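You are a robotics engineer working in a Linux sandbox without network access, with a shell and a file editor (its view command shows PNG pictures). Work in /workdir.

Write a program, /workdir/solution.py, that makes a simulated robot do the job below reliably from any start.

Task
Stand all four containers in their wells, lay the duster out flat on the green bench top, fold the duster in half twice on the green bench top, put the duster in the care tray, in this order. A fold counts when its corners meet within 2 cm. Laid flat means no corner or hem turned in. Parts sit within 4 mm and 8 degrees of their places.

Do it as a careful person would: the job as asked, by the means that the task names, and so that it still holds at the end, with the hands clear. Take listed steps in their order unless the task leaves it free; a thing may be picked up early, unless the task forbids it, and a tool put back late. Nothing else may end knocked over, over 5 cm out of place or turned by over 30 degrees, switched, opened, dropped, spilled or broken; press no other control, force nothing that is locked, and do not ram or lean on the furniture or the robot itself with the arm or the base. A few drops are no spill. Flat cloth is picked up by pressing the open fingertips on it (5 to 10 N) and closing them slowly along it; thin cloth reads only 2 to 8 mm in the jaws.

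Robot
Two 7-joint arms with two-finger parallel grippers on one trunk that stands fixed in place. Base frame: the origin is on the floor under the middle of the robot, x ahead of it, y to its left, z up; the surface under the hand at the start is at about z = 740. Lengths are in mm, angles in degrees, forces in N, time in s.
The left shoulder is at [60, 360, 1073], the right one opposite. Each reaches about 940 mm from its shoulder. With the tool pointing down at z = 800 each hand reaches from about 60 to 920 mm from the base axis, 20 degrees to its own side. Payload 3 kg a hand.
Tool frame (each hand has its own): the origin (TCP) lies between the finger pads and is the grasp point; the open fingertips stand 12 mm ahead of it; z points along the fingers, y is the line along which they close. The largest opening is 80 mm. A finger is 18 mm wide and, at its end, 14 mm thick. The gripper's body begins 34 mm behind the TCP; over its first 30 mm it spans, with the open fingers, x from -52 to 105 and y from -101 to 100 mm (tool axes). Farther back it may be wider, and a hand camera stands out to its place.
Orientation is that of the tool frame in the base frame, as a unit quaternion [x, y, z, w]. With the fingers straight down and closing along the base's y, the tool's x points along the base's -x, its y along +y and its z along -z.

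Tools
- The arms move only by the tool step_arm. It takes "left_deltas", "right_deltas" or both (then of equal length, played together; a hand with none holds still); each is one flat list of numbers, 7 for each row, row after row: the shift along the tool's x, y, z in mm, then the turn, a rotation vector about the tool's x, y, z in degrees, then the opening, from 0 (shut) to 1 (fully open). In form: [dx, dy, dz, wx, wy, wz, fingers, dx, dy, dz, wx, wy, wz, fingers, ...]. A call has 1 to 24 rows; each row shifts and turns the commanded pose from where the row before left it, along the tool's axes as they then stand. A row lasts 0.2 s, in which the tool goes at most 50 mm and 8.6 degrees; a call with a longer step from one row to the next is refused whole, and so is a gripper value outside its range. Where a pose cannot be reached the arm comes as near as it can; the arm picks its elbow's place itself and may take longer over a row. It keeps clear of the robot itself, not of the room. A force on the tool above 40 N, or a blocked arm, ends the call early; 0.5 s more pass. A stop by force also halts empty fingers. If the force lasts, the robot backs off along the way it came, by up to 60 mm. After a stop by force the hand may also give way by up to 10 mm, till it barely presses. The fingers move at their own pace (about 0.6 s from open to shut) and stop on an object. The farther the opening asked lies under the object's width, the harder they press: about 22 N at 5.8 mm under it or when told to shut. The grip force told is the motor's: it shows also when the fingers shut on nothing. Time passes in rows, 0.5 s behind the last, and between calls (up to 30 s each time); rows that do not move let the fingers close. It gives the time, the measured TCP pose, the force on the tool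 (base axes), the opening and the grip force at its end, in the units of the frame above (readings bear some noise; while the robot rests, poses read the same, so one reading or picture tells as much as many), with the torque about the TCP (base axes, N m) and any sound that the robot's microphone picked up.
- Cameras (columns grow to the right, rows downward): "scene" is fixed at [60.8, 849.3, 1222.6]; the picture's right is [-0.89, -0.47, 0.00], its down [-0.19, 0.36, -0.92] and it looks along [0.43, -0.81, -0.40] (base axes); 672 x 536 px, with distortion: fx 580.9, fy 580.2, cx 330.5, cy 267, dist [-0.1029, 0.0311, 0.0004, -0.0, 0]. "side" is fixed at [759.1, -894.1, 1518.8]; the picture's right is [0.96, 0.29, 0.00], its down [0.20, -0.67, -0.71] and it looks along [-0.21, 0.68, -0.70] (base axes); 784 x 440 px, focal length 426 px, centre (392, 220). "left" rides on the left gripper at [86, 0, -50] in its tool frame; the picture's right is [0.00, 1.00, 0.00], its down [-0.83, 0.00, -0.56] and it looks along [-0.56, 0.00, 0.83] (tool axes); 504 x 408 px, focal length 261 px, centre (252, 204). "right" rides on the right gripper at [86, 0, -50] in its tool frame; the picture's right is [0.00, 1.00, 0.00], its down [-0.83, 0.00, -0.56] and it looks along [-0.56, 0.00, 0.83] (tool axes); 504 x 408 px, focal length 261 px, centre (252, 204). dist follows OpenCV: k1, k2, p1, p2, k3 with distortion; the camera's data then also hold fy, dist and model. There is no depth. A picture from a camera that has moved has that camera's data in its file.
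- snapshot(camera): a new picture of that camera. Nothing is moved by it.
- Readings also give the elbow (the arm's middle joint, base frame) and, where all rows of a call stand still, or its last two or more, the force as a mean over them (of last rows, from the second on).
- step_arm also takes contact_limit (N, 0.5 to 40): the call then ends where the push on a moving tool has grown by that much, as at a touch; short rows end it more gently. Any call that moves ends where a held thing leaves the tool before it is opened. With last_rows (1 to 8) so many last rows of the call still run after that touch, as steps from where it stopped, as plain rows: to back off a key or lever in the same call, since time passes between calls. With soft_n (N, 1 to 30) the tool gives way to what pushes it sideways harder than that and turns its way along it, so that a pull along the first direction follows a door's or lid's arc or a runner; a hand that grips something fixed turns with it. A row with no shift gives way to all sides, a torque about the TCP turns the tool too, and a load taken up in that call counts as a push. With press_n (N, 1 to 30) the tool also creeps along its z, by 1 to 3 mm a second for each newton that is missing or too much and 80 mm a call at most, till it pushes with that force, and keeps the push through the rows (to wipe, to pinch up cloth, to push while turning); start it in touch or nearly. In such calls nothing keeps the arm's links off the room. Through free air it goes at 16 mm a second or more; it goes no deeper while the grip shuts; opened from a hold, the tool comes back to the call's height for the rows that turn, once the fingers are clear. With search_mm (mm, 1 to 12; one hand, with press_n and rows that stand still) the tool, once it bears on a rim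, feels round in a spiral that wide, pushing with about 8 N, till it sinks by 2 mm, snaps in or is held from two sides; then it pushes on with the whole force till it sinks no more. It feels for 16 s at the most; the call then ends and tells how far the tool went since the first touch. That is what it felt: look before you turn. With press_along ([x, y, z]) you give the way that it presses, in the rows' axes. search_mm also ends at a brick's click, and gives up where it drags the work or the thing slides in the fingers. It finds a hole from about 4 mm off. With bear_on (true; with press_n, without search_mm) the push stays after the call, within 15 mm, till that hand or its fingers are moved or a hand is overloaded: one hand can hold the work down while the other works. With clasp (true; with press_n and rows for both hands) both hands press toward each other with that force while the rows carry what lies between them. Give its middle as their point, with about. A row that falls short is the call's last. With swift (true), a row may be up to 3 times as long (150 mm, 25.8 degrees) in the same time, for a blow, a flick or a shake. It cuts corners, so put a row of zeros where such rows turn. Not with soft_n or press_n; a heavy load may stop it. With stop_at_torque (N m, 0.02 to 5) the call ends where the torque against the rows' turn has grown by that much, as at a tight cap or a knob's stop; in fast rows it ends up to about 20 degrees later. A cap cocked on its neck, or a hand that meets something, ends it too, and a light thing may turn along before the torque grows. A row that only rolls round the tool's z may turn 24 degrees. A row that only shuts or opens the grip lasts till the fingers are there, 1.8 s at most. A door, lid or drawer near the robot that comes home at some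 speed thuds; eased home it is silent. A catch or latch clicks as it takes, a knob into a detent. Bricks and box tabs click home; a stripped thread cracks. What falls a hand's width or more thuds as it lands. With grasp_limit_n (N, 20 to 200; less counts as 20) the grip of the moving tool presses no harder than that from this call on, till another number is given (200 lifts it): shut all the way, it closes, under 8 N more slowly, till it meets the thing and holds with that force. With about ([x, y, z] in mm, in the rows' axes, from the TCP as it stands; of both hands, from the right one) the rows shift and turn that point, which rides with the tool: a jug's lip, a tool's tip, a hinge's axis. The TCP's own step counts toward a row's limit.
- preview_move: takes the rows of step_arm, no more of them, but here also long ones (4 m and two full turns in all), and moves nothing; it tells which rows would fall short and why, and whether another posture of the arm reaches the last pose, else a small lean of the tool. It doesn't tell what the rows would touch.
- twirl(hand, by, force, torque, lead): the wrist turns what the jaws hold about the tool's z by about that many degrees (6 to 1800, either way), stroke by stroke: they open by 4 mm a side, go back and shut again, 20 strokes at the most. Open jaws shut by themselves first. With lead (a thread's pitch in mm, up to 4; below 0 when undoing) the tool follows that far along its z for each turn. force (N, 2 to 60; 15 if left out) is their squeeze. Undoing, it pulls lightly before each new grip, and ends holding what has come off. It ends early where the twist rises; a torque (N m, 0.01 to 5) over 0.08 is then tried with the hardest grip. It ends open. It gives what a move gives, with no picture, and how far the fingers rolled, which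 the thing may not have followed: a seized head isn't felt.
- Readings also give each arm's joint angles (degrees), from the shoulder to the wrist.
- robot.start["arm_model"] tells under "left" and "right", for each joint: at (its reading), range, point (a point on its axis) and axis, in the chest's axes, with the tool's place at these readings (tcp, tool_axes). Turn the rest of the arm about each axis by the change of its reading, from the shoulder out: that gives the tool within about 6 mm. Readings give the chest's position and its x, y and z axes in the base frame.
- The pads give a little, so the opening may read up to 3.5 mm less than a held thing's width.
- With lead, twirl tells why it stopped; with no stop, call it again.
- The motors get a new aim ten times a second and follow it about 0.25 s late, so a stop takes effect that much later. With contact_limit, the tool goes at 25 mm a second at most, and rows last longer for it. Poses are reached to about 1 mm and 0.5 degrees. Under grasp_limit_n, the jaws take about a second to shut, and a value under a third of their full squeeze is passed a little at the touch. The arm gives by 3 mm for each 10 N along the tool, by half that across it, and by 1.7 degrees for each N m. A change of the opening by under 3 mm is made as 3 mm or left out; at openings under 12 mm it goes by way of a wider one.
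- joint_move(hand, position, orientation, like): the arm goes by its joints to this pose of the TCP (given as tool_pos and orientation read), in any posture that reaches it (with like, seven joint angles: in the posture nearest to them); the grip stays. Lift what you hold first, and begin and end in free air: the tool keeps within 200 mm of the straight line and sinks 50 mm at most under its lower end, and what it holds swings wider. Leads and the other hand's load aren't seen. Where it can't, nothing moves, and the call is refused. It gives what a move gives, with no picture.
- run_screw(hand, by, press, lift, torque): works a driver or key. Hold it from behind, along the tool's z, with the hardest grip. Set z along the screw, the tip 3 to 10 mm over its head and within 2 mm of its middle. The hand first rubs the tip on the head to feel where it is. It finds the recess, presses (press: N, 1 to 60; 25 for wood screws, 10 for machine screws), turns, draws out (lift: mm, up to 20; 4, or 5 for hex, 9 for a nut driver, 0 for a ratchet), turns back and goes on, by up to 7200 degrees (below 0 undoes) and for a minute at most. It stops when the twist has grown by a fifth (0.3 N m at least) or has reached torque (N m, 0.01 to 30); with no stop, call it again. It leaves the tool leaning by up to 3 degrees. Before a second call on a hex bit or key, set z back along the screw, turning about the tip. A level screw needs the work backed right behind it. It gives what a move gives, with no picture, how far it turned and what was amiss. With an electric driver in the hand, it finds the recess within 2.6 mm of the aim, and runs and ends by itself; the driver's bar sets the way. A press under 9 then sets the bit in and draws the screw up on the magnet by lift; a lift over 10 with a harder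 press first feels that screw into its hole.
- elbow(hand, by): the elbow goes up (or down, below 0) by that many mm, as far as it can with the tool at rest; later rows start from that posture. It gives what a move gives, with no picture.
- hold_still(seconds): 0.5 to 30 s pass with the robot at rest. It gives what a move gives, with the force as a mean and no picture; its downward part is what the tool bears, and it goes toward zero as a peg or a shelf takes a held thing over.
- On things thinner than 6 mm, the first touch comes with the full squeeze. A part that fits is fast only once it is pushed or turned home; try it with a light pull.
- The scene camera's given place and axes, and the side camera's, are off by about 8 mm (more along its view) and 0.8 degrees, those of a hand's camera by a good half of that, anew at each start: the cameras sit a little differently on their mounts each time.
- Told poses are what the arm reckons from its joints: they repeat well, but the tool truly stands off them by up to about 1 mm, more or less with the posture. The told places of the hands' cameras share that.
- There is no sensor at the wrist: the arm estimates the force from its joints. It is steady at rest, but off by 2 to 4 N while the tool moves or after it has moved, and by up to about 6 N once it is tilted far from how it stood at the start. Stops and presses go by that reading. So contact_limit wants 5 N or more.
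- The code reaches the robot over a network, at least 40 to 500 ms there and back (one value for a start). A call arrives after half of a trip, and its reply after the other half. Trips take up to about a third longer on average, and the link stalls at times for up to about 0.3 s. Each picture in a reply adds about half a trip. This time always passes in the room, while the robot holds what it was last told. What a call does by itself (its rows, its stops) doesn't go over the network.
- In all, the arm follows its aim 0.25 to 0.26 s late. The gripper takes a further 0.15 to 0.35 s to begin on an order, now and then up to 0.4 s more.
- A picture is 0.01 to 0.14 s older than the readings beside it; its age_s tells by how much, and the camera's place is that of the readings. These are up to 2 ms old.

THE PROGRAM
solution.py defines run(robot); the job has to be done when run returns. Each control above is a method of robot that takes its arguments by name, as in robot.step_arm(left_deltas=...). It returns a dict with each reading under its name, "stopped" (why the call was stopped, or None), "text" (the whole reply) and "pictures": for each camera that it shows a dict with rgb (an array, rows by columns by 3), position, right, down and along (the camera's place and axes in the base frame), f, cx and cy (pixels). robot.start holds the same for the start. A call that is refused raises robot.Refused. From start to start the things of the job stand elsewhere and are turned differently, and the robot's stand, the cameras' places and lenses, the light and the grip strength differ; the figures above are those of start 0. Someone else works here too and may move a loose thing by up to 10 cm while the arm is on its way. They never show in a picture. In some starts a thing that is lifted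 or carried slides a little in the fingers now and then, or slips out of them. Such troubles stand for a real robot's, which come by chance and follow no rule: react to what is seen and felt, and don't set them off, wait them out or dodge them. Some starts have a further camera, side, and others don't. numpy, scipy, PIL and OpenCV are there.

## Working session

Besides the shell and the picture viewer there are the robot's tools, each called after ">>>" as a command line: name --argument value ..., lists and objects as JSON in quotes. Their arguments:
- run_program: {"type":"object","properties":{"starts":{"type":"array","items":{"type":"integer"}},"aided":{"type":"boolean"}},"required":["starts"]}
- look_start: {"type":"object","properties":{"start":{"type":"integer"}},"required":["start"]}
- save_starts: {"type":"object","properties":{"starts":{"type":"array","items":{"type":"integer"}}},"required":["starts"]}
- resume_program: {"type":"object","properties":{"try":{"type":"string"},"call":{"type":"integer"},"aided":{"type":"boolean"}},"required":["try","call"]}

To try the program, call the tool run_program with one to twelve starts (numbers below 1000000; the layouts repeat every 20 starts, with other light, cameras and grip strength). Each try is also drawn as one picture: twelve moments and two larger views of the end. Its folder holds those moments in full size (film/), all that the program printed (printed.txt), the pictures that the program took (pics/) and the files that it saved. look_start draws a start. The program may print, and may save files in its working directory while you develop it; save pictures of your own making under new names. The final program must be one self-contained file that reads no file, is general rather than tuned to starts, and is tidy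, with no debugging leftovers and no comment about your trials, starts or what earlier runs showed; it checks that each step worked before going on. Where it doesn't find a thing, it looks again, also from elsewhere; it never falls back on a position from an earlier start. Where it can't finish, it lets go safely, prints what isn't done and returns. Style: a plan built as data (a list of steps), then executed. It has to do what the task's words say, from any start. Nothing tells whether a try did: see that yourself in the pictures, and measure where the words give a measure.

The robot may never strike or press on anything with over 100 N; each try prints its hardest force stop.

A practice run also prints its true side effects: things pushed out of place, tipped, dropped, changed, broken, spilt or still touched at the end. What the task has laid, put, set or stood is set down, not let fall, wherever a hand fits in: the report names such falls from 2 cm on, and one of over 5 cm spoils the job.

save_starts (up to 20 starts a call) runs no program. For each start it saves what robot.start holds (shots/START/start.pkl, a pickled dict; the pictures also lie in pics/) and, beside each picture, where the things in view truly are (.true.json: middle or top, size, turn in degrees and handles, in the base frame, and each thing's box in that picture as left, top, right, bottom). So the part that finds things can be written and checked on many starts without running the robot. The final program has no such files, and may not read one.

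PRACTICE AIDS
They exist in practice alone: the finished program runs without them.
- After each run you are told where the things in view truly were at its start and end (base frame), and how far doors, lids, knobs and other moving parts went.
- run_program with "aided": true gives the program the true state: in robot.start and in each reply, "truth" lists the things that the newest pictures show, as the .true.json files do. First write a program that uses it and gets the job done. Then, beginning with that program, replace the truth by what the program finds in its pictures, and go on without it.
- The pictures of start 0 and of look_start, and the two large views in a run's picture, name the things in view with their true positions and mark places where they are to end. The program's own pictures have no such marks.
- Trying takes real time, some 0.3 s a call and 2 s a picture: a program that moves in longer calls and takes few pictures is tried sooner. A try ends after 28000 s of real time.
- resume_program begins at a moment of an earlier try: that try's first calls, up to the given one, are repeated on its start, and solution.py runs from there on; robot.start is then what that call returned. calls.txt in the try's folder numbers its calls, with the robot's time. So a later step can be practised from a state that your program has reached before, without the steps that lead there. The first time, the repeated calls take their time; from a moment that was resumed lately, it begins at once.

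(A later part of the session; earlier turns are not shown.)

```bash
cd /workdir; cat src/e_arms* src/f_bench* src/g_containers*
```

```text
# ---------------------------------------------------------------- moving the arms

@dataclass
class Pose:
    """Where a hand is to go; what is left out stays as it is."""
    place: np.ndarray = None
    attitude: Rotation = None
    opening: float = None

    def shifted(self, shift):
        return Pose(self.place + shift, self.attitude, self.opening)


def reaches(hand, pose):
    return norm(pose.place - pose.attitude.apply([0, 0, WRIST]) - SHOULDER[hand]) < WRIST_REACH


def leaning(hand, pose):
    """The pose with the fingers leant away from the shoulder as far as it takes to reach it."""
    axis = at(-across(unit((pose.place - SHOULDER[hand])[:2])), 0)
    for angle in range(0, 32, 2):
        leant = Pose(pose.place, Rotation.from_rotvec(axis * angle, degrees=True) * pose.attitude, pose.opening)
        if reaches(hand, leant):
            break
    return leant


def yaw_of(hand, rotation):
    return wrap(heading(rotation.apply([0, 1, 0])) - 90, YAW_MIDDLE[hand])


def between(hand, start, end, share):
    """A pose part of the way; the hand turns the way round that its wrist allows."""
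    yaws = [yaw_of(hand, pose.attitude) for pose in (start, end)]
    first, last = (turn("z", -yaw) * pose.attitude for yaw, pose in zip(yaws, (start, end)))
    lean = first * Rotation.from_rotvec((first.inv() * last).as_rotvec() * share)
    return Pose(start.place + (end.place - start.place) * share, turn("z", np.interp(share, (0, 1), yaws)) * lean, end.opening)


class Arms:
    def __init__(self, robot):
        self.robot = robot
        self.reading = dict(robot.start)
        self.opening = {hand: FULL_OPENING for hand in HANDS}
        self.wall = np.inf

    def pose(self, hand):
        return Pose(np.array(self.reading[hand + "_tool_pos"], float),
                    Rotation.from_quat(self.reading[hand + "_orientation"]), self.opening[hand])

    def place(self, hand):
        return self.pose(hand).place

    def width(self, hand):
        return self.reading[hand + "_grip_width"]

    def holds(self, hand):
        return self.opening[hand] == 0 and self.width(hand) > 0.6

    def call(self, tool, **arguments):
        reply = getattr(self.robot, tool)(**arguments)
        self.reading.update(reply)
        return reply

    def play(self, tracks, **options):
        """Run whole poses, one for each row and hand; gives the reason if the robot stopped early."""
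        rows = {}
        for hand, track in tracks.items():
            rows[hand] = [[*a.attitude.inv().apply(b.place - a.place),
                           *(a.attitude.inv() * b.attitude).as_rotvec(degrees=True), b.opening / FULL_OPENING]
                          for a, b in zip([self.pose(hand)] + track, track)]
        for first in range(0, len(track), 24):
            deltas = {hand + "_deltas": np.ravel(rows[hand][first:first + 24]).tolist() for hand in rows}
            stopped = self.call("step_arm", **deltas, **options)["stopped"]
            self.opening.update({hand: tracks[hand][:first + 24][-1].opening for hand in tracks})
            if stopped:
                return stopped
        return None

    def tracks(self, ways, step, rest):
        """Cut the hands' ways into rows; the ways' legs are run together."""
        tracks = {hand: [self.pose(hand)] for hand in ways}
        for leg in zip(*ways.values()):
            ends, rows = {}, 0
            for hand, wish in zip(ways, leg):
                start = tracks[hand][-1]
                ends[hand] = Pose(*(old if new is None else new for old, new in zip(vars(start).values(), vars(wish).values())))
                tenth = between(hand, start, ends[hand], 0.1)
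                rows = max(rows, norm(ends[hand].place - start.place) / step, ends[hand].opening != start.opening,
                           np.degrees((start.attitude.inv() * tenth.attitude).magnitude()) * 10 / 7.8)
            shares = np.linspace(0, 1, int(np.ceil(rows - 1e-6)) + 1)[1:]
            for hand in ways:
                start = tracks[hand][-1]
                tracks[hand] += [between(hand, start, ends[hand], share) for share in shares]
        return {hand: (track[1:] or track) + track[-1:] * rest for hand, track in tracks.items()}

    def move(self, ways, step=45, rest=0, slack=8):
        """Move along the ways, hand -> poses, by so many mm a row, and make sure that the hands got there."""
        tracks = self.tracks(ways, step, rest)
        stopped = self.play(tracks)
        if stopped:
            raise Setback(stopped)
        for hand, track in tracks.items():
            if norm(self.place(hand) - track[-1].place) > slack:
                raise Setback(f"the {hand} hand fell short of {track[-1].place.round()}")

    def go(self, hand, *poses, **options):
        self.move({hand: poses}, **options)

    def rise(self, hands, by, step=30):
        self.move({hand: [Pose(self.place(hand) + UP * by)] for hand in hands}, step, slack=np.inf)

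    def arch(self, hand, goal, height=TRAVEL_Z):
        """A way up clear of everything on the bench, across with room to turn, and down to the goal."""
        def raised(place, room=-np.inf):
            return np.array([min(place[0], self.wall - room), place[1], max(place[2], height)])

        return [Pose(raised(self.place(hand))), Pose(raised(self.place(hand), 160)),
                replace(goal, place=raised(goal.place, 160)), Pose(raised(goal.place)), goal]

    def travel(self, goals, height=TRAVEL_Z, rest=0):
        for hand in goals:
            if self.opening[hand] > 0 and abs(self.swing(hand)) > 45:
                self.park(hand)
        self.move({hand: self.arch(hand, goal, height) for hand, goal in goals.items()}, rest=rest)

    def swing(self, hand):
        """The roll of the upper arm; as it grows, the elbow gets into the other arm's way."""
        return self.reading[hand + "_joint angles"][2]

    def park(self, hand):
        """Take the empty hand aside, and give its arm a plain posture again."""
        goal = Pose(np.array([400.0, SIDE[hand] * 520, 1060]), attitude(-SIDE[hand] * 60), FULL_OPENING)
        if norm(self.place(hand) - goal.place) > 20:
            self.move({hand: self.arch(hand, goal)}, slack=np.inf)
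        if abs(self.swing(hand) - PARKED_JOINTS[2]) > 18:
            try:
                self.call("joint_move", hand=hand, position=goal.place.tolist(), orientation=goal.attitude.as_quat().tolist(),
                          like=list(PARKED_JOINTS))
            except self.robot.Refused:
                self.call("elbow", hand=hand, by=200)

    def touch(self, hand, shift, force=6):
        """Move by shift at most, gently, and tell whether the hand met something."""
        return bool(self.play(self.tracks({hand: [Pose(self.place(hand) + shift)]}, 5, 0), contact_limit=force))

    def shut_pressing(self, hands, force):
        """Press the open fingertips on what is under them and shut them slowly along it."""
        for _ in range(3):
            openings = {hand: np.interp(range(16), (7, 13), (min(self.opening[hand], self.width(hand)), 0)) for hand in hands}
            tracks = {hand: [replace(self.pose(hand), opening=opening) for opening in openings[hand]] for hand in hands}
            if not self.play(tracks, press_n=force):
                return
            self.opening.update({hand: self.width(hand) for hand in hands})



# ---------------------------------------------------------------- knowing the bench

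def camera_pose(camera, yaw, pitch):
    rotation = attitude(yaw, pitch)
    return Pose(np.array(camera, float) - rotation.apply(CAMERA_ON_TOOL), rotation, FULL_OPENING)


class Job(Arms):
    """The arms, and what they have seen and done so far."""

    def __init__(self, robot):
        super().__init__(robot)
        self.mounts = {hand: np.zeros(6) for hand in HANDS}
        self.tints = dict.fromkeys(HANDS)
        self.front = self.end = self.tray = self.duster_at = self.packet_angle = None
        self.stowed = []
        self.chance = np.random.default_rng(0)      # varies a choice, so that a second try differs from the first

    def picture(self, hand):
        return View(self.call("snapshot", camera=hand)["pictures"][hand], self.mounts[hand], self.tints[hand])

    def viewpoint(self, hand, xy, height=420, yaw=0):
        """A pose from which the camera has xy in the middle of its free view, from as nearly above as can be."""
        back = unit(SHOULDER[hand][:2] - xy)
        for distance in range(0, 600, 10):
            slant = np.degrees(np.arctan2(-distance * back @ towards(yaw), height))
            pose = camera_pose(at(xy + back * distance, BENCH_Z + height), yaw, slant - 22)
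            if reaches(hand, pose) and pose.place[0] < self.wall - 200:
                break
        return pose

    def look(self, hand, xy, height=420):
        self.travel({hand: self.viewpoint(hand, np.array(xy, float), height)}, rest=1)
        return self.picture(hand)

    def look_with_both(self, poses):
        self.travel(poses, rest=1)
        return {hand: self.picture(hand) for hand in HANDS}

    def track_tray(self, view):
        """Update the tray's pose from this picture; gives how far it is from where it was thought to be."""
        known = self.tray
        wells = [container.well for container in CONTAINERS if container not in self.stowed]
        tray, share = fit_tray(view, known, wells)
        if share < 0.45:
            rough = rough_tray(view, (*known.middle - 330, *known.middle + 330), known.angle + np.arange(-40, 41, 4))
            tray, share = fit_tray(view, rough, wells) if rough else (None, 0)
        if share < 0.3:
            raise Setback("the tray is not in sight")
        self.tray = tray
        return norm(tray.spot(TRAY_CORNERS) - known.spot(TRAY_CORNERS)).max()

    def see_tray(self):
        for shift in (0, 120, -120):
            try:
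                view = self.look("right", self.tray.middle + [0, shift], 360)
                self.track_tray(view)
                return view
            except Setback as setback:
                trouble = setback
        raise trouble

    def see_duster(self, hand=None, z=BENCH_Z + 2):
        """The duster's outline; the camera follows it up until all of it is in the picture."""
        others = [np.array([self.front + 250, y]) for y in (self.middle_y(260), self.end - 150, self.tray.middle[1])]
        cloth = None
        for height in (420, 440, 460, 460, 460):
            looker = hand or ("left" if self.duster_at[1] > 40 else "right")
            if not hand:
                self.park(OTHER[looker])
            view = self.look(looker, self.duster_at, height)
            try:
                cloth = Cloth(view, z)
            except Setback:
                self.duster_at = others[0]
                others = others[1:] + others[:1]
                continue
            self.duster_at = (cloth.outline.min(0) + cloth.outline.max(0)) / 2
            if cloth.whole or height == 460:
                return cloth
        raise Setback("the duster is not in sight")

    def middle_y(self, room, least=0.0):
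        """Where to work: before the robot's middle, but with so much room to the tray."""
        return max(least, self.tray.spot(TRAY_CORNERS)[:, 1].max() + room)

    def well(self, container):
        return self.tray.spot(container.well[:2])

    def obstacles(self, sightings=()):
        """Points on the tray, on the containers in it, and on the sighted ones, given as (container, sighting)."""
        rim = np.linspace(TRAY_CORNERS, np.roll(TRAY_CORNERS, 1, 0), 50).reshape(-1, 2)
        block = np.stack(np.meshgrid(np.arange(80, 150, 8), np.arange(-120, 121, 8)), -1).reshape(-1, 2)
        return np.vstack([at(self.tray.spot(np.vstack([rim, rim * 0.93, block])), TRAY_TOP),
                          *(surface(container, at(self.well(container), TRAY_FLOOR), UP) for container in self.stowed),
                          *(surface(container, seen.foot, seen.axis) for container, seen in sightings)])

    def clearance(self, pose, obstacles):
        """How far the fingers and the gripper's body stay from the obstacles, and the body from bench and wall."""
        inner = pose.opening / 2
        boxes = np.array([BODY, [[-9, inner, -34], [9, inner + 18, FINGERTIP]], [[-9, -inner - 18, -34], [9, -inner, FINGERTIP]]])
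        local = pose.attitude.inv().apply(obstacles - pose.place)
        gaps = norm(np.maximum(np.maximum(boxes[:, :1] - local, local - boxes[:, 1:]), 0))
        corners = pose.place + pose.attitude.apply(list(product(*BODY.T)))
        return min(gaps.min(), self.wall - 8 - corners[:, 0].max(), corners[:, 2].min() - BENCH_Z)

    def let_go(self):
        """Set down whatever the hands hold, gently, and take them out of the way."""
        self.play({hand: [self.pose(hand)] * 5 for hand in HANDS})
        holding = sorted((hand for hand in HANDS if self.holds(hand)), key=lambda hand: self.place(hand)[2])
        if len(holding) == 2 and self.place(holding[1])[2] - self.place(holding[0])[2] > 60:
            self.go(holding.pop(0), Pose(opening=FULL_OPENING), rest=2)
        for hand in HANDS:
            if hand not in holding:
                self.park(hand)
        if holding and len(self.stowed) == len(CONTAINERS):
            self.put_down_duster(holding)
        elif holding:
            self.touch(holding[0], at([0, 0], BENCH_Z + 14 - self.place(holding[0])[2]))
            self.play(self.tracks({holding[0]: [Pose(opening=min(self.width(holding[0]) + 24, FULL_OPENING))]}, 30, 2))
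        for hand in holding:
            self.park(hand)

    def put_down_duster(self, hands):
        """Lower the duster that these hands hold, well onto the bench if it hangs, and let it go."""
        middle = np.mean([self.place(hand) for hand in hands], 0)
        safe = np.clip(middle[:2], [self.front + 150, self.middle_y(200, -np.inf)], [self.front + 300, self.end - 200])
        shift, ways = at(safe - middle[:2], 0) * (middle[2] > BENCH_Z + 130), {}
        for hand in hands:
            place, upright = self.place(hand) + shift, attitude(yaw_of(hand, self.pose(hand).attitude))
            ways[hand] = [Pose(place), leaning(hand, Pose(at(place, min(place[2], TRAY_TOP + 20)), upright)), Pose(opening=FULL_OPENING)]
        self.play(self.tracks(ways, 30, 3))
        self.rise(hands, 150)


def survey(job):
    """Find the bench's edges and the tray, and learn from several views of them how the hand cameras sit."""
    views = job.look_with_both({hand: camera_pose([400, SIDE[hand] * 260, 1160], 0, -22) for hand in HANDS})
    bench = np.vstack([bench_pixels(view) for view in views.values()])
    if len(bench) < 20000:
        raise Setback("the bench is not in sight")
    front, end = np.percentile(bench[:, 0], 0.2), np.percentile(bench[:, 1], 99.8)

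    views = job.look_with_both({hand: job.viewpoint(hand, np.array([front + 220, y])) for hand, y in (("left", end - 200), ("right", -330))})
    job.tints = {hand: view.tint for hand, view in views.items()}
< truncated lines 304-310 >
...": max(end - 140, 200), "right": min(tray.middle[1] + 60, -200)}
    shots = [views]
    for inward, z, yaw in SURVEY_VIEWS:
        shots.append(job.look_with_both({hand: camera_pose([min(front + inward, 720 if yaw < 0 else 620), y, z], -SIDE[hand] * yaw, -22)
                                         for hand, y in lanes.items()}))
    fits = {hand: fit_mount([views[hand] for views in shots], front, end, tray) for hand in HANDS}
    job.mounts = {hand: fit[0] for hand, fit in fits.items()}
    job.front, job.end = np.mean([fit[1] for fit in fits.values()]), fits["left"][2]
    job.tray = tray
    job.track_tray(shots[0]["right"])
    job.duster_at = np.array([job.front + 250, job.middle_y(200)])


# ---------------------------------------------------------------- standing the containers in their wells

@dataclass
class Grasp:
    hand: str
    pose: Pose
    width: float
    landing: Rotation       # the hand's attitude, but for its yaw, when it sets the container down
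    stands: bool            # whether the container will stand then
    merit: float

    @property
    def upright(self):
        return self.stands and self.landing.apply(-UP)[2] > 0.999


def at_ease(hand, pose):
    """Whether the arm gets there without stretching, folding up or twisting its wrist to the stop."""
    wrist = pose.place - pose.attitude.apply([0, 0, WRIST])
    return (380 < norm(wrist - SHOULDER[hand]) < WRIST_REACH - 10 and wrist[0] > 200 and SIDE[hand] * wrist[1] > -290
            and abs(yaw_of(hand, pose.attitude) - YAW_MIDDLE[hand]) < 140)


def merit(job, hand, pose, obstacles):
    """How good a pose is to come down to from above; -inf if it will not do."""
    if not (at_ease(hand, pose) and at_ease(hand, pose.shifted(UP * HOVER))):
        return -np.inf
    room = min(job.clearance(pose.shifted(UP * height), obstacles) for height in (0, 30, 60))
    return min(room, 20) - abs(yaw_of(hand, pose.attitude) - YAW_MIDDLE[hand] / 2) / 40 if room > 4 else -np.inf


def standing_grips(container, seen):
    """(pose, width, landing attitude, stands then, bonus) for a container that stands."""
    width = 2 * container.slice(container.grip_height - FINGERTIP, container.height).radius
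    for pitch, yaw in product((0, 12, 21, 29), range(0, 360, 15)):
        yield Pose(seen.foot + UP * container.grip_height, attitude(yaw, pitch), width + 24), width, attitude(0, pitch), True, -pitch


def lying_grips(container, seen):
    """The same for one that lies: a grip that will stand it up, and others that can only move it."""
    width, level, yaw = 2 * container.radius, seen.foot[2] - container.radius, heading(seen.axis)
    pitch, along, height = container.lying_grip
    yield Pose(at(seen.foot + seen.axis * along, level + height), attitude(yaw, pitch), width + 24), width, attitude(0, pitch + 90), True, 40
    fingertips = list(product((-9, 9), (-width / 2 - 22, width / 2 + 22), [FINGERTIP]))
    for half, pitch, roll, along in product((0, 180), (-26, -14, 0, 9, 18), (-16, -8, 0, 8, 16), (18, 30, 42)):
        landing = attitude(0, pitch) * turn("x", roll)
        back = max(2.5 - container.radius - landing.apply(fingertips)[:, 2].min(), 0) / landing.apply(-UP)[2]
        rotation = turn("z", yaw + half) * landing
        if back < 9:
            pose = Pose(seen.foot + seen.axis * along - rotation.apply(UP * back), rotation, width + 16)
            yield pose, width, landing, False, -np.hypot(pitch, roll) - abs(along - 30) / 3


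def grasps(job, container, scene):
    """The ways to take hold of a container that keep clear of everything else, the best first."""
    seen = scene[container]
    obstacles = job.obstacles(item for item in scene.items() if item[0] != container)
    body = surface(container, seen.foot, seen.axis)
    found = [Grasp(hand, pose, *rest, bonus + merit(job, hand, pose, obstacles) + 12 * (hand == "right") + job.chance.uniform(0, 1))
             for pose, *rest, bonus in (standing_grips if seen.stands else lying_grips)(container, seen)
             if rest[-1] or job.clearance(pose, body) > 2 for hand in HANDS]
    return sorted((grasp for grasp in found if grasp.merit > -np.inf), key=lambda grasp: -grasp.merit)


def sight(job, view, container):
    """The container in this picture, on the bench or in the tray's bed, but not mistaken for one in a well."""
    seen = find_container(view, container)
    if seen and job.tray.distance(seen.foot) == 0:
        seen = find_container(view, container, TRAY_FLOOR)
    if seen and any(norm(job.well(other) - seen.foot[:2]) < 30 for other in job.stowed):
        return None
    return seen


def see_containers(job, wanted):
    """Where the containers that are still out stand or lie, and the pictures that this took."""
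    missing = [container for container in CONTAINERS if container not in job.stowed]
    scene, views = {}, []
    middle, edge = job.middle_y(200), job.end - 200
    for hand, inward, y in (("left", 250, edge), ("left", 100, edge), ("right", 250, middle), ("left", 420, edge),
                            ("right", 200, job.tray.middle[1]), ("right", 420, middle), ("right", 80, middle)):
        job.park(OTHER[hand])
        views.append(job.look(hand, [job.front + inward, y], 440))
        for container in missing:
            seen = sight(job, views[-1], container)
            if seen and (container not in scene or seen.match > scene[container].match):
                scene[container] = seen
        sure = [container for container in scene if scene[container].match > 0.65]
        if wanted in sure and (len(sure) == len(missing) or len(views) > 2):
            break
    if wanted not in scene:
        raise Setback(f"the {wanted.name} is not in sight")
    return scene, views


def can_stand_up(job, container, seen, obstacles):
    """Whether a hand can right the container that lies so, even if it should lie a little askew."""
    poses = [next(lying_grips(container, replace(seen, axis=turn("z", skew).apply(seen.axis))))[0] for skew in (-12, 12)]
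    return any(all(merit(job, hand, pose, obstacles) > 4 for pose in poses) for hand in HANDS)


def set_down_pose(job, grasp, container, scene, views):
    """A hand pose that leaves the container on a free piece of bench, handy for the right hand."""
    seen, hand = scene[container], grasp.hand
    others = [item for item in scene.items() if item[0] != container]
    obstacles = job.obstacles(others)
    foot_in_hand, axis_in_hand = grasp.pose.attitude.inv().apply([seen.foot - grasp.pose.place, seen.axis])
    spots = np.array(list(product(np.arange(job.front + 70, job.wall - 130, 20), np.arange(-200, job.end - 70, 20))))
    ring = np.array([radius * towards(angle) for radius in (0, 20, 38, 55) for angle in range(0, 360, 30)])
    free = np.zeros(len(spots))
    for view in views:
        pixels = view.project(at(spots[:, None] + ring, BENCH_Z))
        free = np.maximum(free, ((view.sample(view.masks["bench"], pixels) > 0.5) & view.shows(pixels)).mean(1))
    gap = np.min([job.tray.distance(spots)] + [norm(spots - other.foot[:2]) for _, other in others], 0)
    stretch = np.maximum(norm(spots - SHOULDER["right"][:2]) - 680, 0)
    worth = 600 * free + np.minimum(gap, 140) - stretch - norm(spots - [job.front + 170, 50]) / 10
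    for spot in spots[np.argsort(-worth)][:min(250, np.sum((free > 0.95) & (gap > 50)))]:
        poses = []
        for yaw in range(0, 360, 15):
            rotation = turn("z", yaw) * grasp.landing
            axis, fingers = rotation.apply([axis_in_hand, UP])
            foot = at(spot, BENCH_Z) if grasp.stands else at(spot, BENCH_Z + container.radius) - axis * 30
            outward = fingers[2] < -0.94 or unit(fingers[:2]) @ unit(spot - SHOULDER[hand][:2]) > 0.5
            if outward and (grasp.stands or can_stand_up(job, container, Sighting(foot, axis, 1), obstacles)):
                poses.append(Pose(foot - rotation.apply(foot_in_hand), rotation, grasp.pose.opening))
        merits = [merit(job, hand, pose, obstacles) for pose in poses]
        if max(merits, default=-np.inf) > -np.inf:
            return poses[np.argmax(merits)]
    return None


def shift(job, container, options, scene, views):
    """Move the container to a free piece of bench, standing it up if the grip allows."""
    for grasp in options[:6]:
        pose = set_down_pose(job, grasp, container, scene, views)
        if pose:
            pick_up(job, grasp, container, scene[container])
            set_down(job, grasp.hand, container, pose)
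            return
    raise Setback(f"there is no free place for the {container.name}")


def pick_up(job, grasp, container, seen):
    """Look again from just above, take hold and lift.

    Gives the pose in which the hand closed, and where the camera saw the container's foot then, in tool axes.
    """
    hand = grasp.hand
    job.park(OTHER[hand])
    job.travel({hand: grasp.pose.shifted(UP * HOVER)}, rest=1)
    close = sight(job, job.picture(hand), container)
    if close is None or norm(close.foot - seen.foot) > 20 or close.axis @ seen.axis < 0.95:
        raise Setback(f"the {container.name} is not where it was")
    swing = turn("z", 0 if seen.stands else heading(close.axis) - heading(seen.axis))
    pose = Pose(close.foot + swing.apply(grasp.pose.place - seen.foot), swing * grasp.pose.attitude, grasp.pose.opening)
    job.go(hand, pose.shifted(UP * 65), step=30)
    if job.touch(hand, pose.place - job.place(hand), 9) and norm(job.place(hand) - pose.place) > 5:
        raise Setback(f"something is in the way of the {container.name}")
    job.go(hand, Pose(opening=0), rest=1)
    if abs(job.width(hand) - grasp.width) > 4:
        job.go(hand, Pose(opening=pose.opening), rest=2)
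        raise Setback(f"the fingers missed the {container.name}")
    foot, closed = close.foot, job.pose(hand)
    if close.stands:
        foot = at(fit_container(job.picture(hand), container, lambda xy: (at(xy, foot[2]), UP), foot[:2], [2, 2], FOOT)[0], foot[2])
    job.go(hand, Pose(at(pose.place, CARRY_Z + container.grip_height)), step=25)
    return pose, closed.attitude.inv().apply(foot - closed.place)


def let_off(job, hand, opening, height):
    """Open the fingers, turn them a little in case the container clings to a pad, and rise to this height."""
    job.go(hand, Pose(opening=opening), rest=3)
    pose = job.pose(hand)
    job.go(hand, Pose(pose.place - UP, turn("z", 12) * pose.attitude), pose, rest=1)
    job.go(hand, Pose(at(pose.place, height)), step=30, rest=1)


def clings(view, container):
    return view.masks[container.colour][FINGER_ROW + 20:, 130:-130].mean() > 0.03


def set_down(job, hand, container, pose):
    for _ in range(3):
        job.travel({hand: replace(pose.shifted(UP * HOVER), opening=0)}, job.place(hand)[2])
        job.go(hand, Pose(pose.place + UP * 25), step=30, rest=1)
        job.touch(hand, -UP * 29)
        let_off(job, hand, pose.opening, pose.place[2] + HOVER)
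        if not clings(job.picture(hand), container):
            return
        job.go(hand, Pose(opening=0), rest=2)
    raise Setback(f"the {container.name} clings to the fingers")


def held_foot(job, view, container, seat):
    """Where the foot of the container in the right hand is; it may have slid since it sat at seat."""
    hand = job.pose("right")
    foot, axis = hand.place + hand.attitude.apply(seat), hand.attitude.apply(-UP)
    slid, match = fit_container(view, container, lambda slid: (foot - axis * slid[0], axis), [0], [8], FOOT)
    if match < 0.5:
        raise Setback(f"the {container.name} does not sit right in the fingers")
    return foot - axis * slid[0]


def insert(job, container, seat):
    """Bring the container over its well, aim by a picture that shows both, and feel it down to the bottom."""
    for _ in range(3):
        above = Pose(at(job.well(container), CARRY_Z + container.grip_height), attitude(job.tray.angle + 90), 0)
        job.travel({"right": above}, above.place[2], rest=1)
        view = job.picture("right")
        if job.track_tray(view) < 10:
            break
    for height in (30, 12, 12):
        offset = at(job.well(container), TRAY_TOP + height) - held_foot(job, view, container, seat)
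        aim = Pose(job.place("right") + offset, above.attitude)
        job.go("right", aim, step=25, rest=2)
        if norm(offset[:2]) < 5 and height < 30:
            break
        view = job.picture("right")
        job.track_tray(view)
    bottom = aim.place[2] - height - (TRAY_TOP - TRAY_FLOOR)
    job.touch("right", at(aim.place, bottom - 6) - job.place("right"))
    if job.place("right")[2] > bottom + 6:
        job.play({"right": [job.pose("right")] * 6}, press_n=8, search_mm=5)
        if job.place("right")[2] < bottom + 16:
            job.play({"right": [job.pose("right")] * 8}, press_n=8, soft_n=3)
    if job.place("right")[2] > bottom + 6 or not job.holds("right"):
        job.go("right", Pose(at(job.place("right"), above.place[2])), step=25)
        raise Setback(f"the {container.name} did not go into its well")
    let_off(job, "right", job.width("right") + 17, above.place[2])
    view = job.picture("right")
    if clings(view, container):
        job.go("right", Pose(opening=0), rest=2)
        raise Setback(f"the {container.name} clings to the fingers")
    if not stands_in_well(job, view, container):
        raise Setback(f"the {container.name} is not seen in its well")


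def stands_in_well(job, view, container):
    showing = container.slice(TRAY_TOP - TRAY_FLOOR, container.height)
    return colour_match(view, showing, at(job.well(container), TRAY_FLOOR + job.tray.lift), UP) > 0.4


def stow(job, container):
    """Stand one container in its well; first right it, bring it near or move a neighbour away, as needed."""
    for _ in range(6):
        scene, views = see_containers(job, container)
        distances = {other: norm(seen.foot - scene[container].foot) for other, seen in scene.items()}
        nearest = sorted((other for other in scene if distances[other] < 200), key=distances.get)
        taken, options = next(((other, options) for other in nearest if (options := grasps(job, other, scene))), (None, None))
        if taken is None:
            raise Setback(f"there is no room to take the {container.name}")
        direct = [grasp for grasp in options if grasp.hand == "right" and grasp.upright]
        if taken == container and direct:
            break
        shift(job, taken, options, scene, views)
    else:
        raise Setback(f"the {container.name} could not be brought within reach")

    origin, seat = pick_up(job, direct[0], container, scene[container])
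    for tries_left in (2, 1, 0):
        try:
            insert(job, container, seat)
            break
        except Setback:
            if not job.holds("right"):
                raise
            if not tries_left:
                set_down(job, "right", container, origin)
                raise
    job.stowed.append(container)
```

```bash
cd /workdir; cat src/h_duster* src/i_plan*
```

```text
# ---------------------------------------------------------------- laying the duster flat

def pinch_pose(job, hand, spot, ridge):
    z = BENCH_Z + (20 if job.tray.distance(spot) > 0 else 36)
    return leaning(hand, Pose(at(spot, z), attitude(wrap(heading(ridge), -65 * SIDE[hand], 180)), PINCH_OPENING))


def can_pinch(job, spots):
    """Whether the hands reach these pinches nearly upright, on the bench, and close clear of the tray."""
    obstacles = job.obstacles()
    for hand, (spot, ridge) in spots.items():
        pose = pinch_pose(job, hand, spot, ridge)
        fingers = spot + np.outer((-1, 1), across(ridge) * (PINCH_OPENING / 2 + 4))
        if (pose.attitude.apply(-UP)[2] < 0.99 or SIDE[hand] * spot[1] < -250 or fingers[:, 0].min() < job.front
                or fingers[:, 1].max() > job.end
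                or min(job.clearance(replace(pose, opening=opening), obstacles) for opening in (0, 32, PINCH_OPENING)) < 8):
            return False
    return True


def pinch(job, spots):
    """Pinch up a ridge of cloth with each hand, hand -> (spot, direction of the ridge), and lift it a little."""
    if not can_pinch(job, spots):
        raise Setback("there is no room to pinch the duster there")
    poses = {hand: pinch_pose(job, hand, *spot) for hand, spot in spots.items()}
    job.travel({hand: leaning(hand, pose.shifted(UP * HOVER)) for hand, pose in poses.items()})
    job.move({hand: [pose.shifted(UP * 15), pose] for hand, pose in poses.items()}, step=30, rest=1)
    job.shut_pressing(spots, 8)
    job.rise(spots, 24, step=8)
    keep_hold(job, spots)


def keep_hold(job, hands):
    if not all(job.holds(hand) for hand in hands):
        raise Setback("the duster is not between the fingers")


def release(job, hands):
    job.move({hand: [Pose(opening=FULL_OPENING)] for hand in hands}, rest=2, slack=np.inf)
    job.rise(hands, HOVER, step=25)


def abreast(middle, span, z, angle=0, tilt=0, lean=0):
    """Both hands side by side, their cameras outward; tilt swings the fingers ahead, lean toward each other."""
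    return {hand: leaning(hand, Pose(at(middle + towards(angle + 90) * SIDE[hand] * span / 2, z),
                                     turn("z", angle) * turn("y", -tilt) * attitude(-90 * SIDE[hand], lean))) for hand in HANDS}


def move_abreast(job, stations, **options):
    job.move({hand: [station[hand] for station in stations] for hand in HANDS}, **options)


def lay(job, way, span, short=115):
    """Hang the duster between the hands and draw it over the bench, away from the robot (way 1) or toward it (-1).

    The hands stop so far short of where a flat duster's hem is to lie.
    """
    hem = np.array([job.front + (30 if way < 0 else CLOTH_SIDE + np.interp(job.front, (400, 490), (50, 28))), job.middle_y(260)])

    def stations(*stops):
        return [abreast(hem - [way * behind, 0], span, BENCH_Z + height) for behind, height in stops]

    move_abreast(job, stations((370, 295)), step=30, rest=3, slack=40)
    keep_hold(job, HANDS)
    move_abreast(job, stations((345, 270), (140, 65), (short - 10, 45)), step=22, rest=1)
    move_abreast(job, stations((short - 8, 32), (short, 18)), step=5, rest=1)
    job.duster_at = hem - [way * CLOTH_SIDE / 2, 0]


def lay_from_hem(job, way):
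    span = norm(job.place("left") - job.place("right")) - 3
    job.rise(HANDS, 100)
    lay(job, way, span)
    smooth_off(job, way)


def smooth_off(job, way):
    """Pull the held hem out along the bench, and stroke the pinched ridges flat while letting go."""
    for force, rows, slide, openings in ((5, 8, (3, 7), (0, 0)), (6, 11, (2, 8), (0, 72))):
        shares = np.interp(range(rows), slide, (0, 1))
        job.play({hand: [replace(job.pose(hand).shifted([way * 40 * share, 0, 0]), opening=np.interp(share, (0, 1), openings))
                         for share in shares] for hand in HANDS}, press_n=force)
    release(job, HANDS)


def slide(job, start, end, grips, z, force):
    """Slide the duster under open fingertips from one (middle, angle) to another; grips: hand -> (offset, yaw) on it."""
    def pose(hand, share):
        middle, angle = (old + (new - old) * share for old, new in zip(start, end))
        offset, yaw = grips[hand]
        return Pose(at(middle, z) + turn("z", angle).apply(at(offset, 0)), attitude(angle + yaw), PINCH_OPENING)

    if min(job.clearance(pose(hand, share), job.obstacles()) for hand in grips for share in (0, 0.5, 1)) < 8:
        raise Setback("there is no room to slide the duster")
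    job.travel({hand: leaning(hand, pose(hand, 0).shifted(UP * 90)) for hand in grips})
    job.move({hand: [pose(hand, 0)] for hand in grips}, step=35, rest=1)
    job.play({hand: [pose(hand, share) for share in np.interp(range(24), (7, 23), (0, 1))] for hand in grips}, press_n=force)
    job.rise(grips, 90)
    job.duster_at = end[0]


def hem_grips(job, cloth, hems):
    """Where both hands take the first of these hems that runs across the bench, and which way to lay the duster then."""
    for first, second in hems:
        along = unit(second - first)
        inward = across(along) * np.sign(across(along) @ (cloth.middle - first)) * (PINCH_OPENING / 2 + 8)
        ends = sorted((first + along * 14 + inward, second - along * 14 + inward), key=lambda spot: -spot[1])
        spots = {hand: pinch for hand, spot in zip(HANDS, ends) for pinch in cloth.pinches(spot, along, 24)}
        if abs(along[1]) > 0.5 and len(spots) == 2 and can_pinch(job, spots):
            return spots, -np.sign(inward[0])
    return None


def turn_across(job, cloth, hem):
    """Slide the duster to the free middle of the bench, turned so that this hem runs across it."""
    askew = wrap(heading(hem[1] - hem[0]), 90, 180) - 90
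    by = -np.sign(askew) * max(abs(askew) - 15, 0)
    side = towards(90 - by / 2)
    for radius in range(120, 90, -5):
        fingers = cloth.middle + np.array([radius * side * sign + across(side) * 34 * way for sign in (1, -1) for way in (1, -1)])
        if cloth.depth(fingers).min() > 4:
            break
    grips = {hand: (SIDE[hand] * side * radius, -by / 2 - SIDE[hand] * 90) for hand in HANDS}
    slide(job, (cloth.middle, 0), (np.array([job.front + 185, job.middle_y(260)]), by), grips, BENCH_Z + 22, 5)


def facing(hand, place, pitch, opening=None, yaw=90):
    """The hand with its camera below it, pointing at the other hand (yaw 90) or ahead (yaw 0)."""
    return Pose(np.array(place, float), attitude(-SIDE[hand] * yaw, pitch), opening)


def hanging_pose(job, hand, yaw=90):
    return facing(hand, [max(job.front + 120, 570), 0, HANGING_Z], 40, yaw=yaw)


def hang_up(job, cloth):
    """Pinch the duster near one of its ends, sparing its corners, and hold it up; gives the hand."""
    worth = norm(cloth.outline - cloth.middle) + job.chance.normal(0, 20, 2) @ unit(cloth.outline - cloth.middle).T
    for corner in cloth.corners():
        worth -= np.maximum(70 - norm(cloth.outline - cloth.outline[corner]), 0) * 2
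    for tip in cloth.outline[np.argsort(-worth)[::6]]:
        for hand, spot in product(HANDS, cloth.tip_pinches(tip)[:3]):
            if can_pinch(job, {hand: spot}):
                job.park(OTHER[hand])
                pinch(job, {hand: spot})
                job.go(hand, Pose(at(job.place(hand), 1000)), hanging_pose(job, hand), step=35, rest=3)
                return hand
    raise Setback("there is no room to pinch the duster")


def see_hanging(job, holder):
    """Points that fill the lower end of the hanging duster, as the free hand sees it from three places."""
    keep_hold(job, [holder])
    hand, top = OTHER[holder], job.place(holder)
    job.travel({hand: facing(hand, top + [-30, SIDE[hand] * 260, -290], 70, FULL_OPENING)}, rest=1)
    views = [job.picture(hand)]
    rough = lowest(carve(views, top - [0, 0, 300], (150, 0, 190), 3))
    for way in (-1, 1):
        job.go(hand, facing(hand, rough + [110 * way, SIDE[hand] * 170, 85], 75, yaw=90 + 15 * way), rest=1)
        views.append(job.picture(hand))
    return carve(views, rough + UP * 20, (90, 120, 80), 2)


def take_in_air(job, hand, spot):
    """Come in level from the side and shut the fingers on the hanging duster; tells whether they hold it."""
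    before = facing(hand, spot + [0, SIDE[hand] * 110, 0], 90, FULL_OPENING)
    job.go(hand, before)
    job.go(hand, Pose(spot), step=20, rest=1)
    job.go(hand, Pose(opening=0), rest=2)
    if not job.holds(hand):
        job.go(hand, Pose(opening=FULL_OPENING), before)
    return job.holds(hand)


def hand_over(job, holder, shape):
    """Take the lowest tip, which is a corner, with the free hand and let the duster hang from that; gives who holds it."""
    hand, top, tip = OTHER[holder], job.place(holder), lowest(shape)
    if not take_in_air(job, hand, layer(shape[norm(shape - tip) < 45], tip[2] + 17).mean(0)):
        return holder
    span = max(norm(top - tip) - 40, 180)
    job.move({each: [facing(each, top + [0, SIDE[each] * span / 2, -140], 55)] for each in HANDS}, step=30)
    job.go(holder, Pose(opening=FULL_OPENING), rest=2)
    job.move({holder: [facing(holder, top + [-30, SIDE[holder] * 330, -170], 60)], hand: [hanging_pose(job, hand)]}, step=35, rest=3)
    return hand


def take_hem_beside_tip(job, holder):
    """Turn the hanging duster's lowest corner edge-on to the free hand and take its hem a hand's width further up.

    Gives how far apart the hands are to be for the duster to be taut between them; None if it did not work.
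    """
    hand = OTHER[holder]
    for yaw in (0, 40, -35):
        job.go(holder, hanging_pose(job, holder, yaw), rest=5)
        shape = see_hanging(job, holder)
        tip = lowest(shape)
        for height in (80, 70, 60):
            points = layer(shape, tip[2] + height)
            near = points[SIDE[hand] * points[:, 1] > np.max(SIDE[hand] * points[:, 1]) - 36]
            spot = np.array([(near[:, 0].min() + near[:, 0].max()) / 2, (near[:, 1].min() + near[:, 1].max()) / 2, tip[2] + height])
            if np.ptp(points[:, 0]) < 66 and take_in_air(job, hand, spot):
                return np.hypot(CLOTH_SIDE, CLOTH_SIDE - norm(spot - tip)) - 36
    return None


def take_next_corner(job, holder):
    """Change over from the hem to the corner that now lies free on the bench, next to the one that is held."""
    hand, held = OTHER[holder], job.place(holder)[:2]
    release(job, [hand])
    cloth = Cloth(job.look(hand, [job.front + 130, held[1] - SIDE[holder] * 200], 380))
    corners = [corner for corner in cloth.outline[cloth.corners()] if 260 < norm(corner - held) < CLOTH_SIDE + 10]
    for corner in sorted(corners, key=lambda corner: corner[0])[:1]:
        along = unit(held - corner)
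        inward = across(along) * np.sign(across(along) @ (cloth.middle - corner)) * (PINCH_OPENING / 2 + 8)
        for spot in cloth.pinches(corner + along * 14 + inward, along, 24):
            pinch(job, {hand: spot})
            return
    raise Setback("no second corner lies free")


def spread_out(job, cloth):
    """Get hold of two neighbouring corners of the crumpled duster, and lay it out from them."""
    holder = hang_up(job, cloth)
    for tries in range(8):
        shape = see_hanging(job, holder)
        if tries and job.place(holder)[2] - lowest(shape)[2] > HANGS_FROM_CORNER:
            break
        holder = hand_over(job, holder, shape)
    span = take_hem_beside_tip(job, holder)
    if span is None:
        raise Setback("no hem of the hanging duster could be taken")
    move_abreast(job, [abreast(job.place(holder)[:2], span, 1150)], step=30, rest=2)
    lay(job, 1, span, 20)
    take_next_corner(job, holder)
    lay_from_hem(job, 1)


def flatten(job):
    """Lay the duster out from a hem until it is a full square; spread it out first wherever no hem shows."""
    best, idle = 0, 0
    for _ in range(15):
        cloth = job.see_duster()
        if cloth.lies_flat():
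            return
        share, hems = cloth.area / CLOTH_SIDE ** 2, cloth.hems()
        best, idle = max(best, share), 0 if share > best + 0.05 else idle + 1
        if not hems or share < 0.56 or idle > (4 if share > 0.7 else 1):
            spread_out(job, cloth)
            best = 0
        elif grips := hem_grips(job, cloth, hems):
            pinch(job, grips[0])
            lay_from_hem(job, grips[1])
        else:
            turn_across(job, cloth, hems[0])
    raise Setback("the duster will not lie flat")


# ---------------------------------------------------------------- folding the duster

def see_strip(job):
    cloth = job.see_duster()
    for box in (cloth.box(0), cloth.box(90)):
        if box.measures(CLOTH_SIDE + 3, CLOTH_SIDE / 2 + 1, 9) and box.stray < 9 and box.blunt < 9:
            return box
    raise Unfolded("the duster is not neatly folded in half")


def see_packet(job, z=BENCH_Z + 4):
    box = job.see_duster("right", z).box(job.packet_angle)
    if not (box.measures(CLOTH_SIDE / 2 + 2, CLOTH_SIDE / 2 + 2, 13) and box.stray < 11 and box.blunt < 14):
        raise Unfolded("the duster is not neatly folded in four")
    return box


def fold_in_half(job):
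    """Lift the duster by its middle line, let both halves hang over the bench's edge, and draw them back onto it."""
    cloth = job.see_duster()
    if not cloth.lies_flat():
        raise Unfolded("the duster no longer lies flat")
    near_right, far_right, far_left, near_left = cloth.box(0).corners
    ends = {"left": (near_left + far_left) / 2, "right": (near_right + far_right) / 2}
    ridge = unit(ends["left"] - ends["right"])
    pinch(job, {hand: (ends[hand] - ridge * SIDE[hand] * 13, ridge) for hand in HANDS})
    span, y = norm(job.place("left") - job.place("right")), job.middle_y(260)

    def stations(*stops):
        return [abreast(np.array([job.front + inward, y]), span, BENCH_Z + height) for inward, height in stops]

    job.rise(HANDS, BENCH_Z + 177 - job.place("left")[2])
    move_abreast(job, stations((-35, 177), (-35, 117)), step=30, rest=1)
    keep_hold(job, HANDS)
    move_abreast(job, stations((75, 107), (175, 38), (215, 22)), step=25, rest=1)
    job.move({hand: [Pose(opening=36)] for hand in HANDS}, rest=1)
    move_abreast(job, stations((227, 70)), step=15)
    job.duster_at = np.array([job.front + 140, y])
    see_strip(job)


def scoop(job, hands, tip_height):
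    """Take the hems that overhang the bench's edge, with one finger under them; hands: hand -> (y, upright attitude)."""
    tilt = turn("y", -SCOOP_TILT)

    def pose(hand, inward, height, width=FULL_OPENING, opening=FULL_OPENING):
        lower_fingertip = np.array([job.front + inward, hands[hand][0], BENCH_Z + height])
        return Pose(lower_fingertip + tilt.apply([width / 2, 0, FINGERTIP]), tilt * hands[hand][1], opening)

    job.move({hand: [Pose(np.array([job.front + 10, y, BENCH_Z + 110]), rotation, FULL_OPENING),
                     pose(hand, -35, 50), pose(hand, -35, -19)] for hand, (y, rotation) in hands.items()}, step=30, rest=1)
    job.move({hand: [pose(hand, -17, -19), pose(hand, -3, 2), pose(hand, 1, tip_height)] for hand in hands}, step=6, rest=1)
    for _ in range(3):
        width, rows = min(job.width(hand) for hand in hands), np.arange(11)
        closing = list(zip(np.interp(rows, (1, 9), (width, 3)), np.interp(rows, (-1, 7), (width, 0))))
        if not job.play({hand: [pose(hand, 1, tip_height, *widths) for widths in closing] for hand in hands}):
            break
    keep_hold(job, hands)


def line_up_strip(job):
    """Turn the strip to point away from the robot, its open side to the left and its near end over the edge."""
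    for _ in range(5):
        box, y = see_strip(job), job.middle_y(190)
        overhang = job.front - box.corners[[0, 3], 0].mean()
        if abs(box.angle) < 2.5 and abs(overhang - STRIP_OVERHANG) < 3 and abs(box.middle[1] - y) < 30:
            return box
        grips = {hand: (SIDE[hand] * np.array([110, 52]), -180 * (hand == "left")) for hand in HANDS}
        goal = np.array([job.front + box.lengths.mean() / 2 - STRIP_OVERHANG, y])
        slide(job, (box.middle, box.angle), (goal, 0), grips, BENCH_Z + 19, 5)
    raise Setback("the folded duster could not be lined up")


def fold_again(job):
    """Take the strip's near end with both hands, carry it over, and lay it on the far end."""
    near_right, far_right, far_left, near_left = line_up_strip(job).corners
    y, span = (near_left[1] + near_right[1]) / 2, 134

    def stations(*stops):
        return [abreast(np.array([job.front + inward, y]), span, BENCH_Z + height, tilt=tilt, lean=8) for inward, height, tilt in stops]

    job.travel(abreast(np.array([job.front + 60, y]), 320, BENCH_Z + 160, lean=8))
    scoop(job, {hand: (y + SIDE[hand] * span / 2, attitude(-90 * SIDE[hand], 8)) for hand in HANDS}, 7)
    move_abreast(job, stations((10, 75, 15), (55, 110, 10), (135, 120, 0), (166, 110, 0), (196, 92, 0)), step=20, rest=1)
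    keep_hold(job, HANDS)

    corners = {}
    for hand in HANDS:
        cloth = Cloth(job.picture(hand), BENCH_Z + 3)
        corners[hand] = cloth.farthest(cloth.outline @ [1, SIDE[hand]] - 1000 * (cloth.outline[:, 0] < job.place(hand)[0] + 30))
    hem = corners["left"] - corners["right"]
    angle = heading(hem) - 90
    if abs(norm(hem) - CLOTH_SIDE / 2) > 20 or abs(angle) > 15:
        raise Unfolded("the duster's far end does not lie straight")
    middle = (corners["left"] + corners["right"]) / 2
    move_abreast(job, [abreast(middle - towards(angle) * short, span, BENCH_Z + height, angle, lean=8)
                       for short, height in ((61, 75), (39, 48), (31, 30))], step=15, rest=1)
    job.move({hand: [Pose(opening=FULL_OPENING)] for hand in HANDS}, rest=3)
    job.rise(HANDS, 90, step=20)
    move_abreast(job, [abreast(np.array([job.front + 160, y]), 320, BENCH_Z + 160, lean=8)])
    job.park("left")
    job.duster_at, job.packet_angle = middle - [CLOTH_SIDE / 4, 0], 0
    see_packet(job)


def line_up_packet(job):
    """Turn the folded duster so that the side with all four hems overhangs the bench's edge."""
    for _ in range(5):
        box, y = see_packet(job), job.middle_y(220)
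        overhang = job.front - box.corners[[2, 3], 0].mean()
        if abs(box.angle - 90) < 4 and abs(overhang - PACKET_OVERHANG) < 3.5 and abs(box.middle[1] - y) < 30:
            return box
        goal = np.array([job.front + box.widths.mean() / 2 - PACKET_OVERHANG, y])
        slide(job, (box.middle, box.angle), (goal, 90), {"right": (np.zeros(2), -90)}, BENCH_Z + 24, 4)
        job.packet_angle = 90
    raise Setback("the folded duster could not be lined up")


def lay_in_tray(job):
    """Take the folded duster by its hems, draw it over the tray's rim and let it down on the bed."""
    job.park("left")
    job.see_tray()
    box, offset = line_up_packet(job), 30
    y, upright = box.corners[[2, 3], 1].mean() + offset, attitude(-90)
    job.travel({"right": Pose(np.array([job.front + 10, y, BENCH_Z + 120]), upright, FULL_OPENING)})
    scoop(job, {"right": (y, upright)}, 10)

    def pose(xy, height, angle, tilt=SCOOP_TILT):
        return Pose(at(xy, BENCH_Z + height), turn("z", angle) * turn("y", -tilt) * upright)

    def over_tray(sideways, height, tilt=SCOOP_TILT):
        return pose(job.tray.spot(TRAY_BED + [-offset, sideways]), height, job.tray.angle + 90, tilt)

    job.go("right", pose([job.front, y], 60, 0), pose([job.front + 20, y - 40], 85, 25), pose([job.front + 80, y - 120], 95, 65),
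           over_tray(160, 95), over_tray(0, 85), over_tray(-40, 60), over_tray(-55, 38, 15), step=20, rest=1)
    keep_hold(job, ["right"])
    job.go("right", Pose(opening=56), rest=2)
    job.rise(["right"], 100, step=20)
    job.see_tray()
    job.duster_at = job.tray.spot(TRAY_BED)
    box = see_packet(job, TRAY_FLOOR + 4)
    if abs(job.tray.local(box.corners) - TRAY_BED).max() > TRAY_BED_HALF:
        raise Unfolded("the duster does not lie within the tray")


def withdraw(job):
    view = job.see_tray()
    astray = [container.name for container in CONTAINERS if not stands_in_well(job, view, container)]
    for hand in HANDS:
        job.park(hand)
    if astray:
        raise Setback("not seen in the wells: " + ", ".join(astray))


# ---------------------------------------------------------------- the plan

@dataclass(frozen=True)
class Step:
    what: str
    do: Callable            # does the step and checks it; raises Setback if it did not work
    tries: int = 4


FLATTEN = Step("lay the duster flat", flatten, 30)
PLAN = [
    Step("survey the bench", survey, 2),
    *(Step(f"stand the {container.name} in its well", partial(stow, container=container), 6) for container in CONTAINERS),
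    FLATTEN,
    Step("fold the duster in half", fold_in_half, 6),
    Step("fold the duster in half again", fold_again, 6),
    Step("put the duster in the tray", lay_in_tray, 5),
    Step("check the wells and take the hands away", withdraw, 1),
]


def run(robot):
    job, setbacks, index = Job(robot), Counter(), 0
    while index < len(PLAN):
        step = PLAN[index]
        try:
            step.do(job)
            print(f"done: {step.what}")
            index += 1
        except (Setback, robot.Refused) as trouble:
            print(f"setback in '{step.what}': {trouble}")
            with suppress(Setback, robot.Refused):
                job.let_go()
            setbacks[step] += 1
            if setbacks[step] >= step.tries:
                print("not done: " + "; ".join(step.what for step in PLAN[index:]))
                return
            if isinstance(trouble, Unfolded):
                index = PLAN.index(FLATTEN)
```

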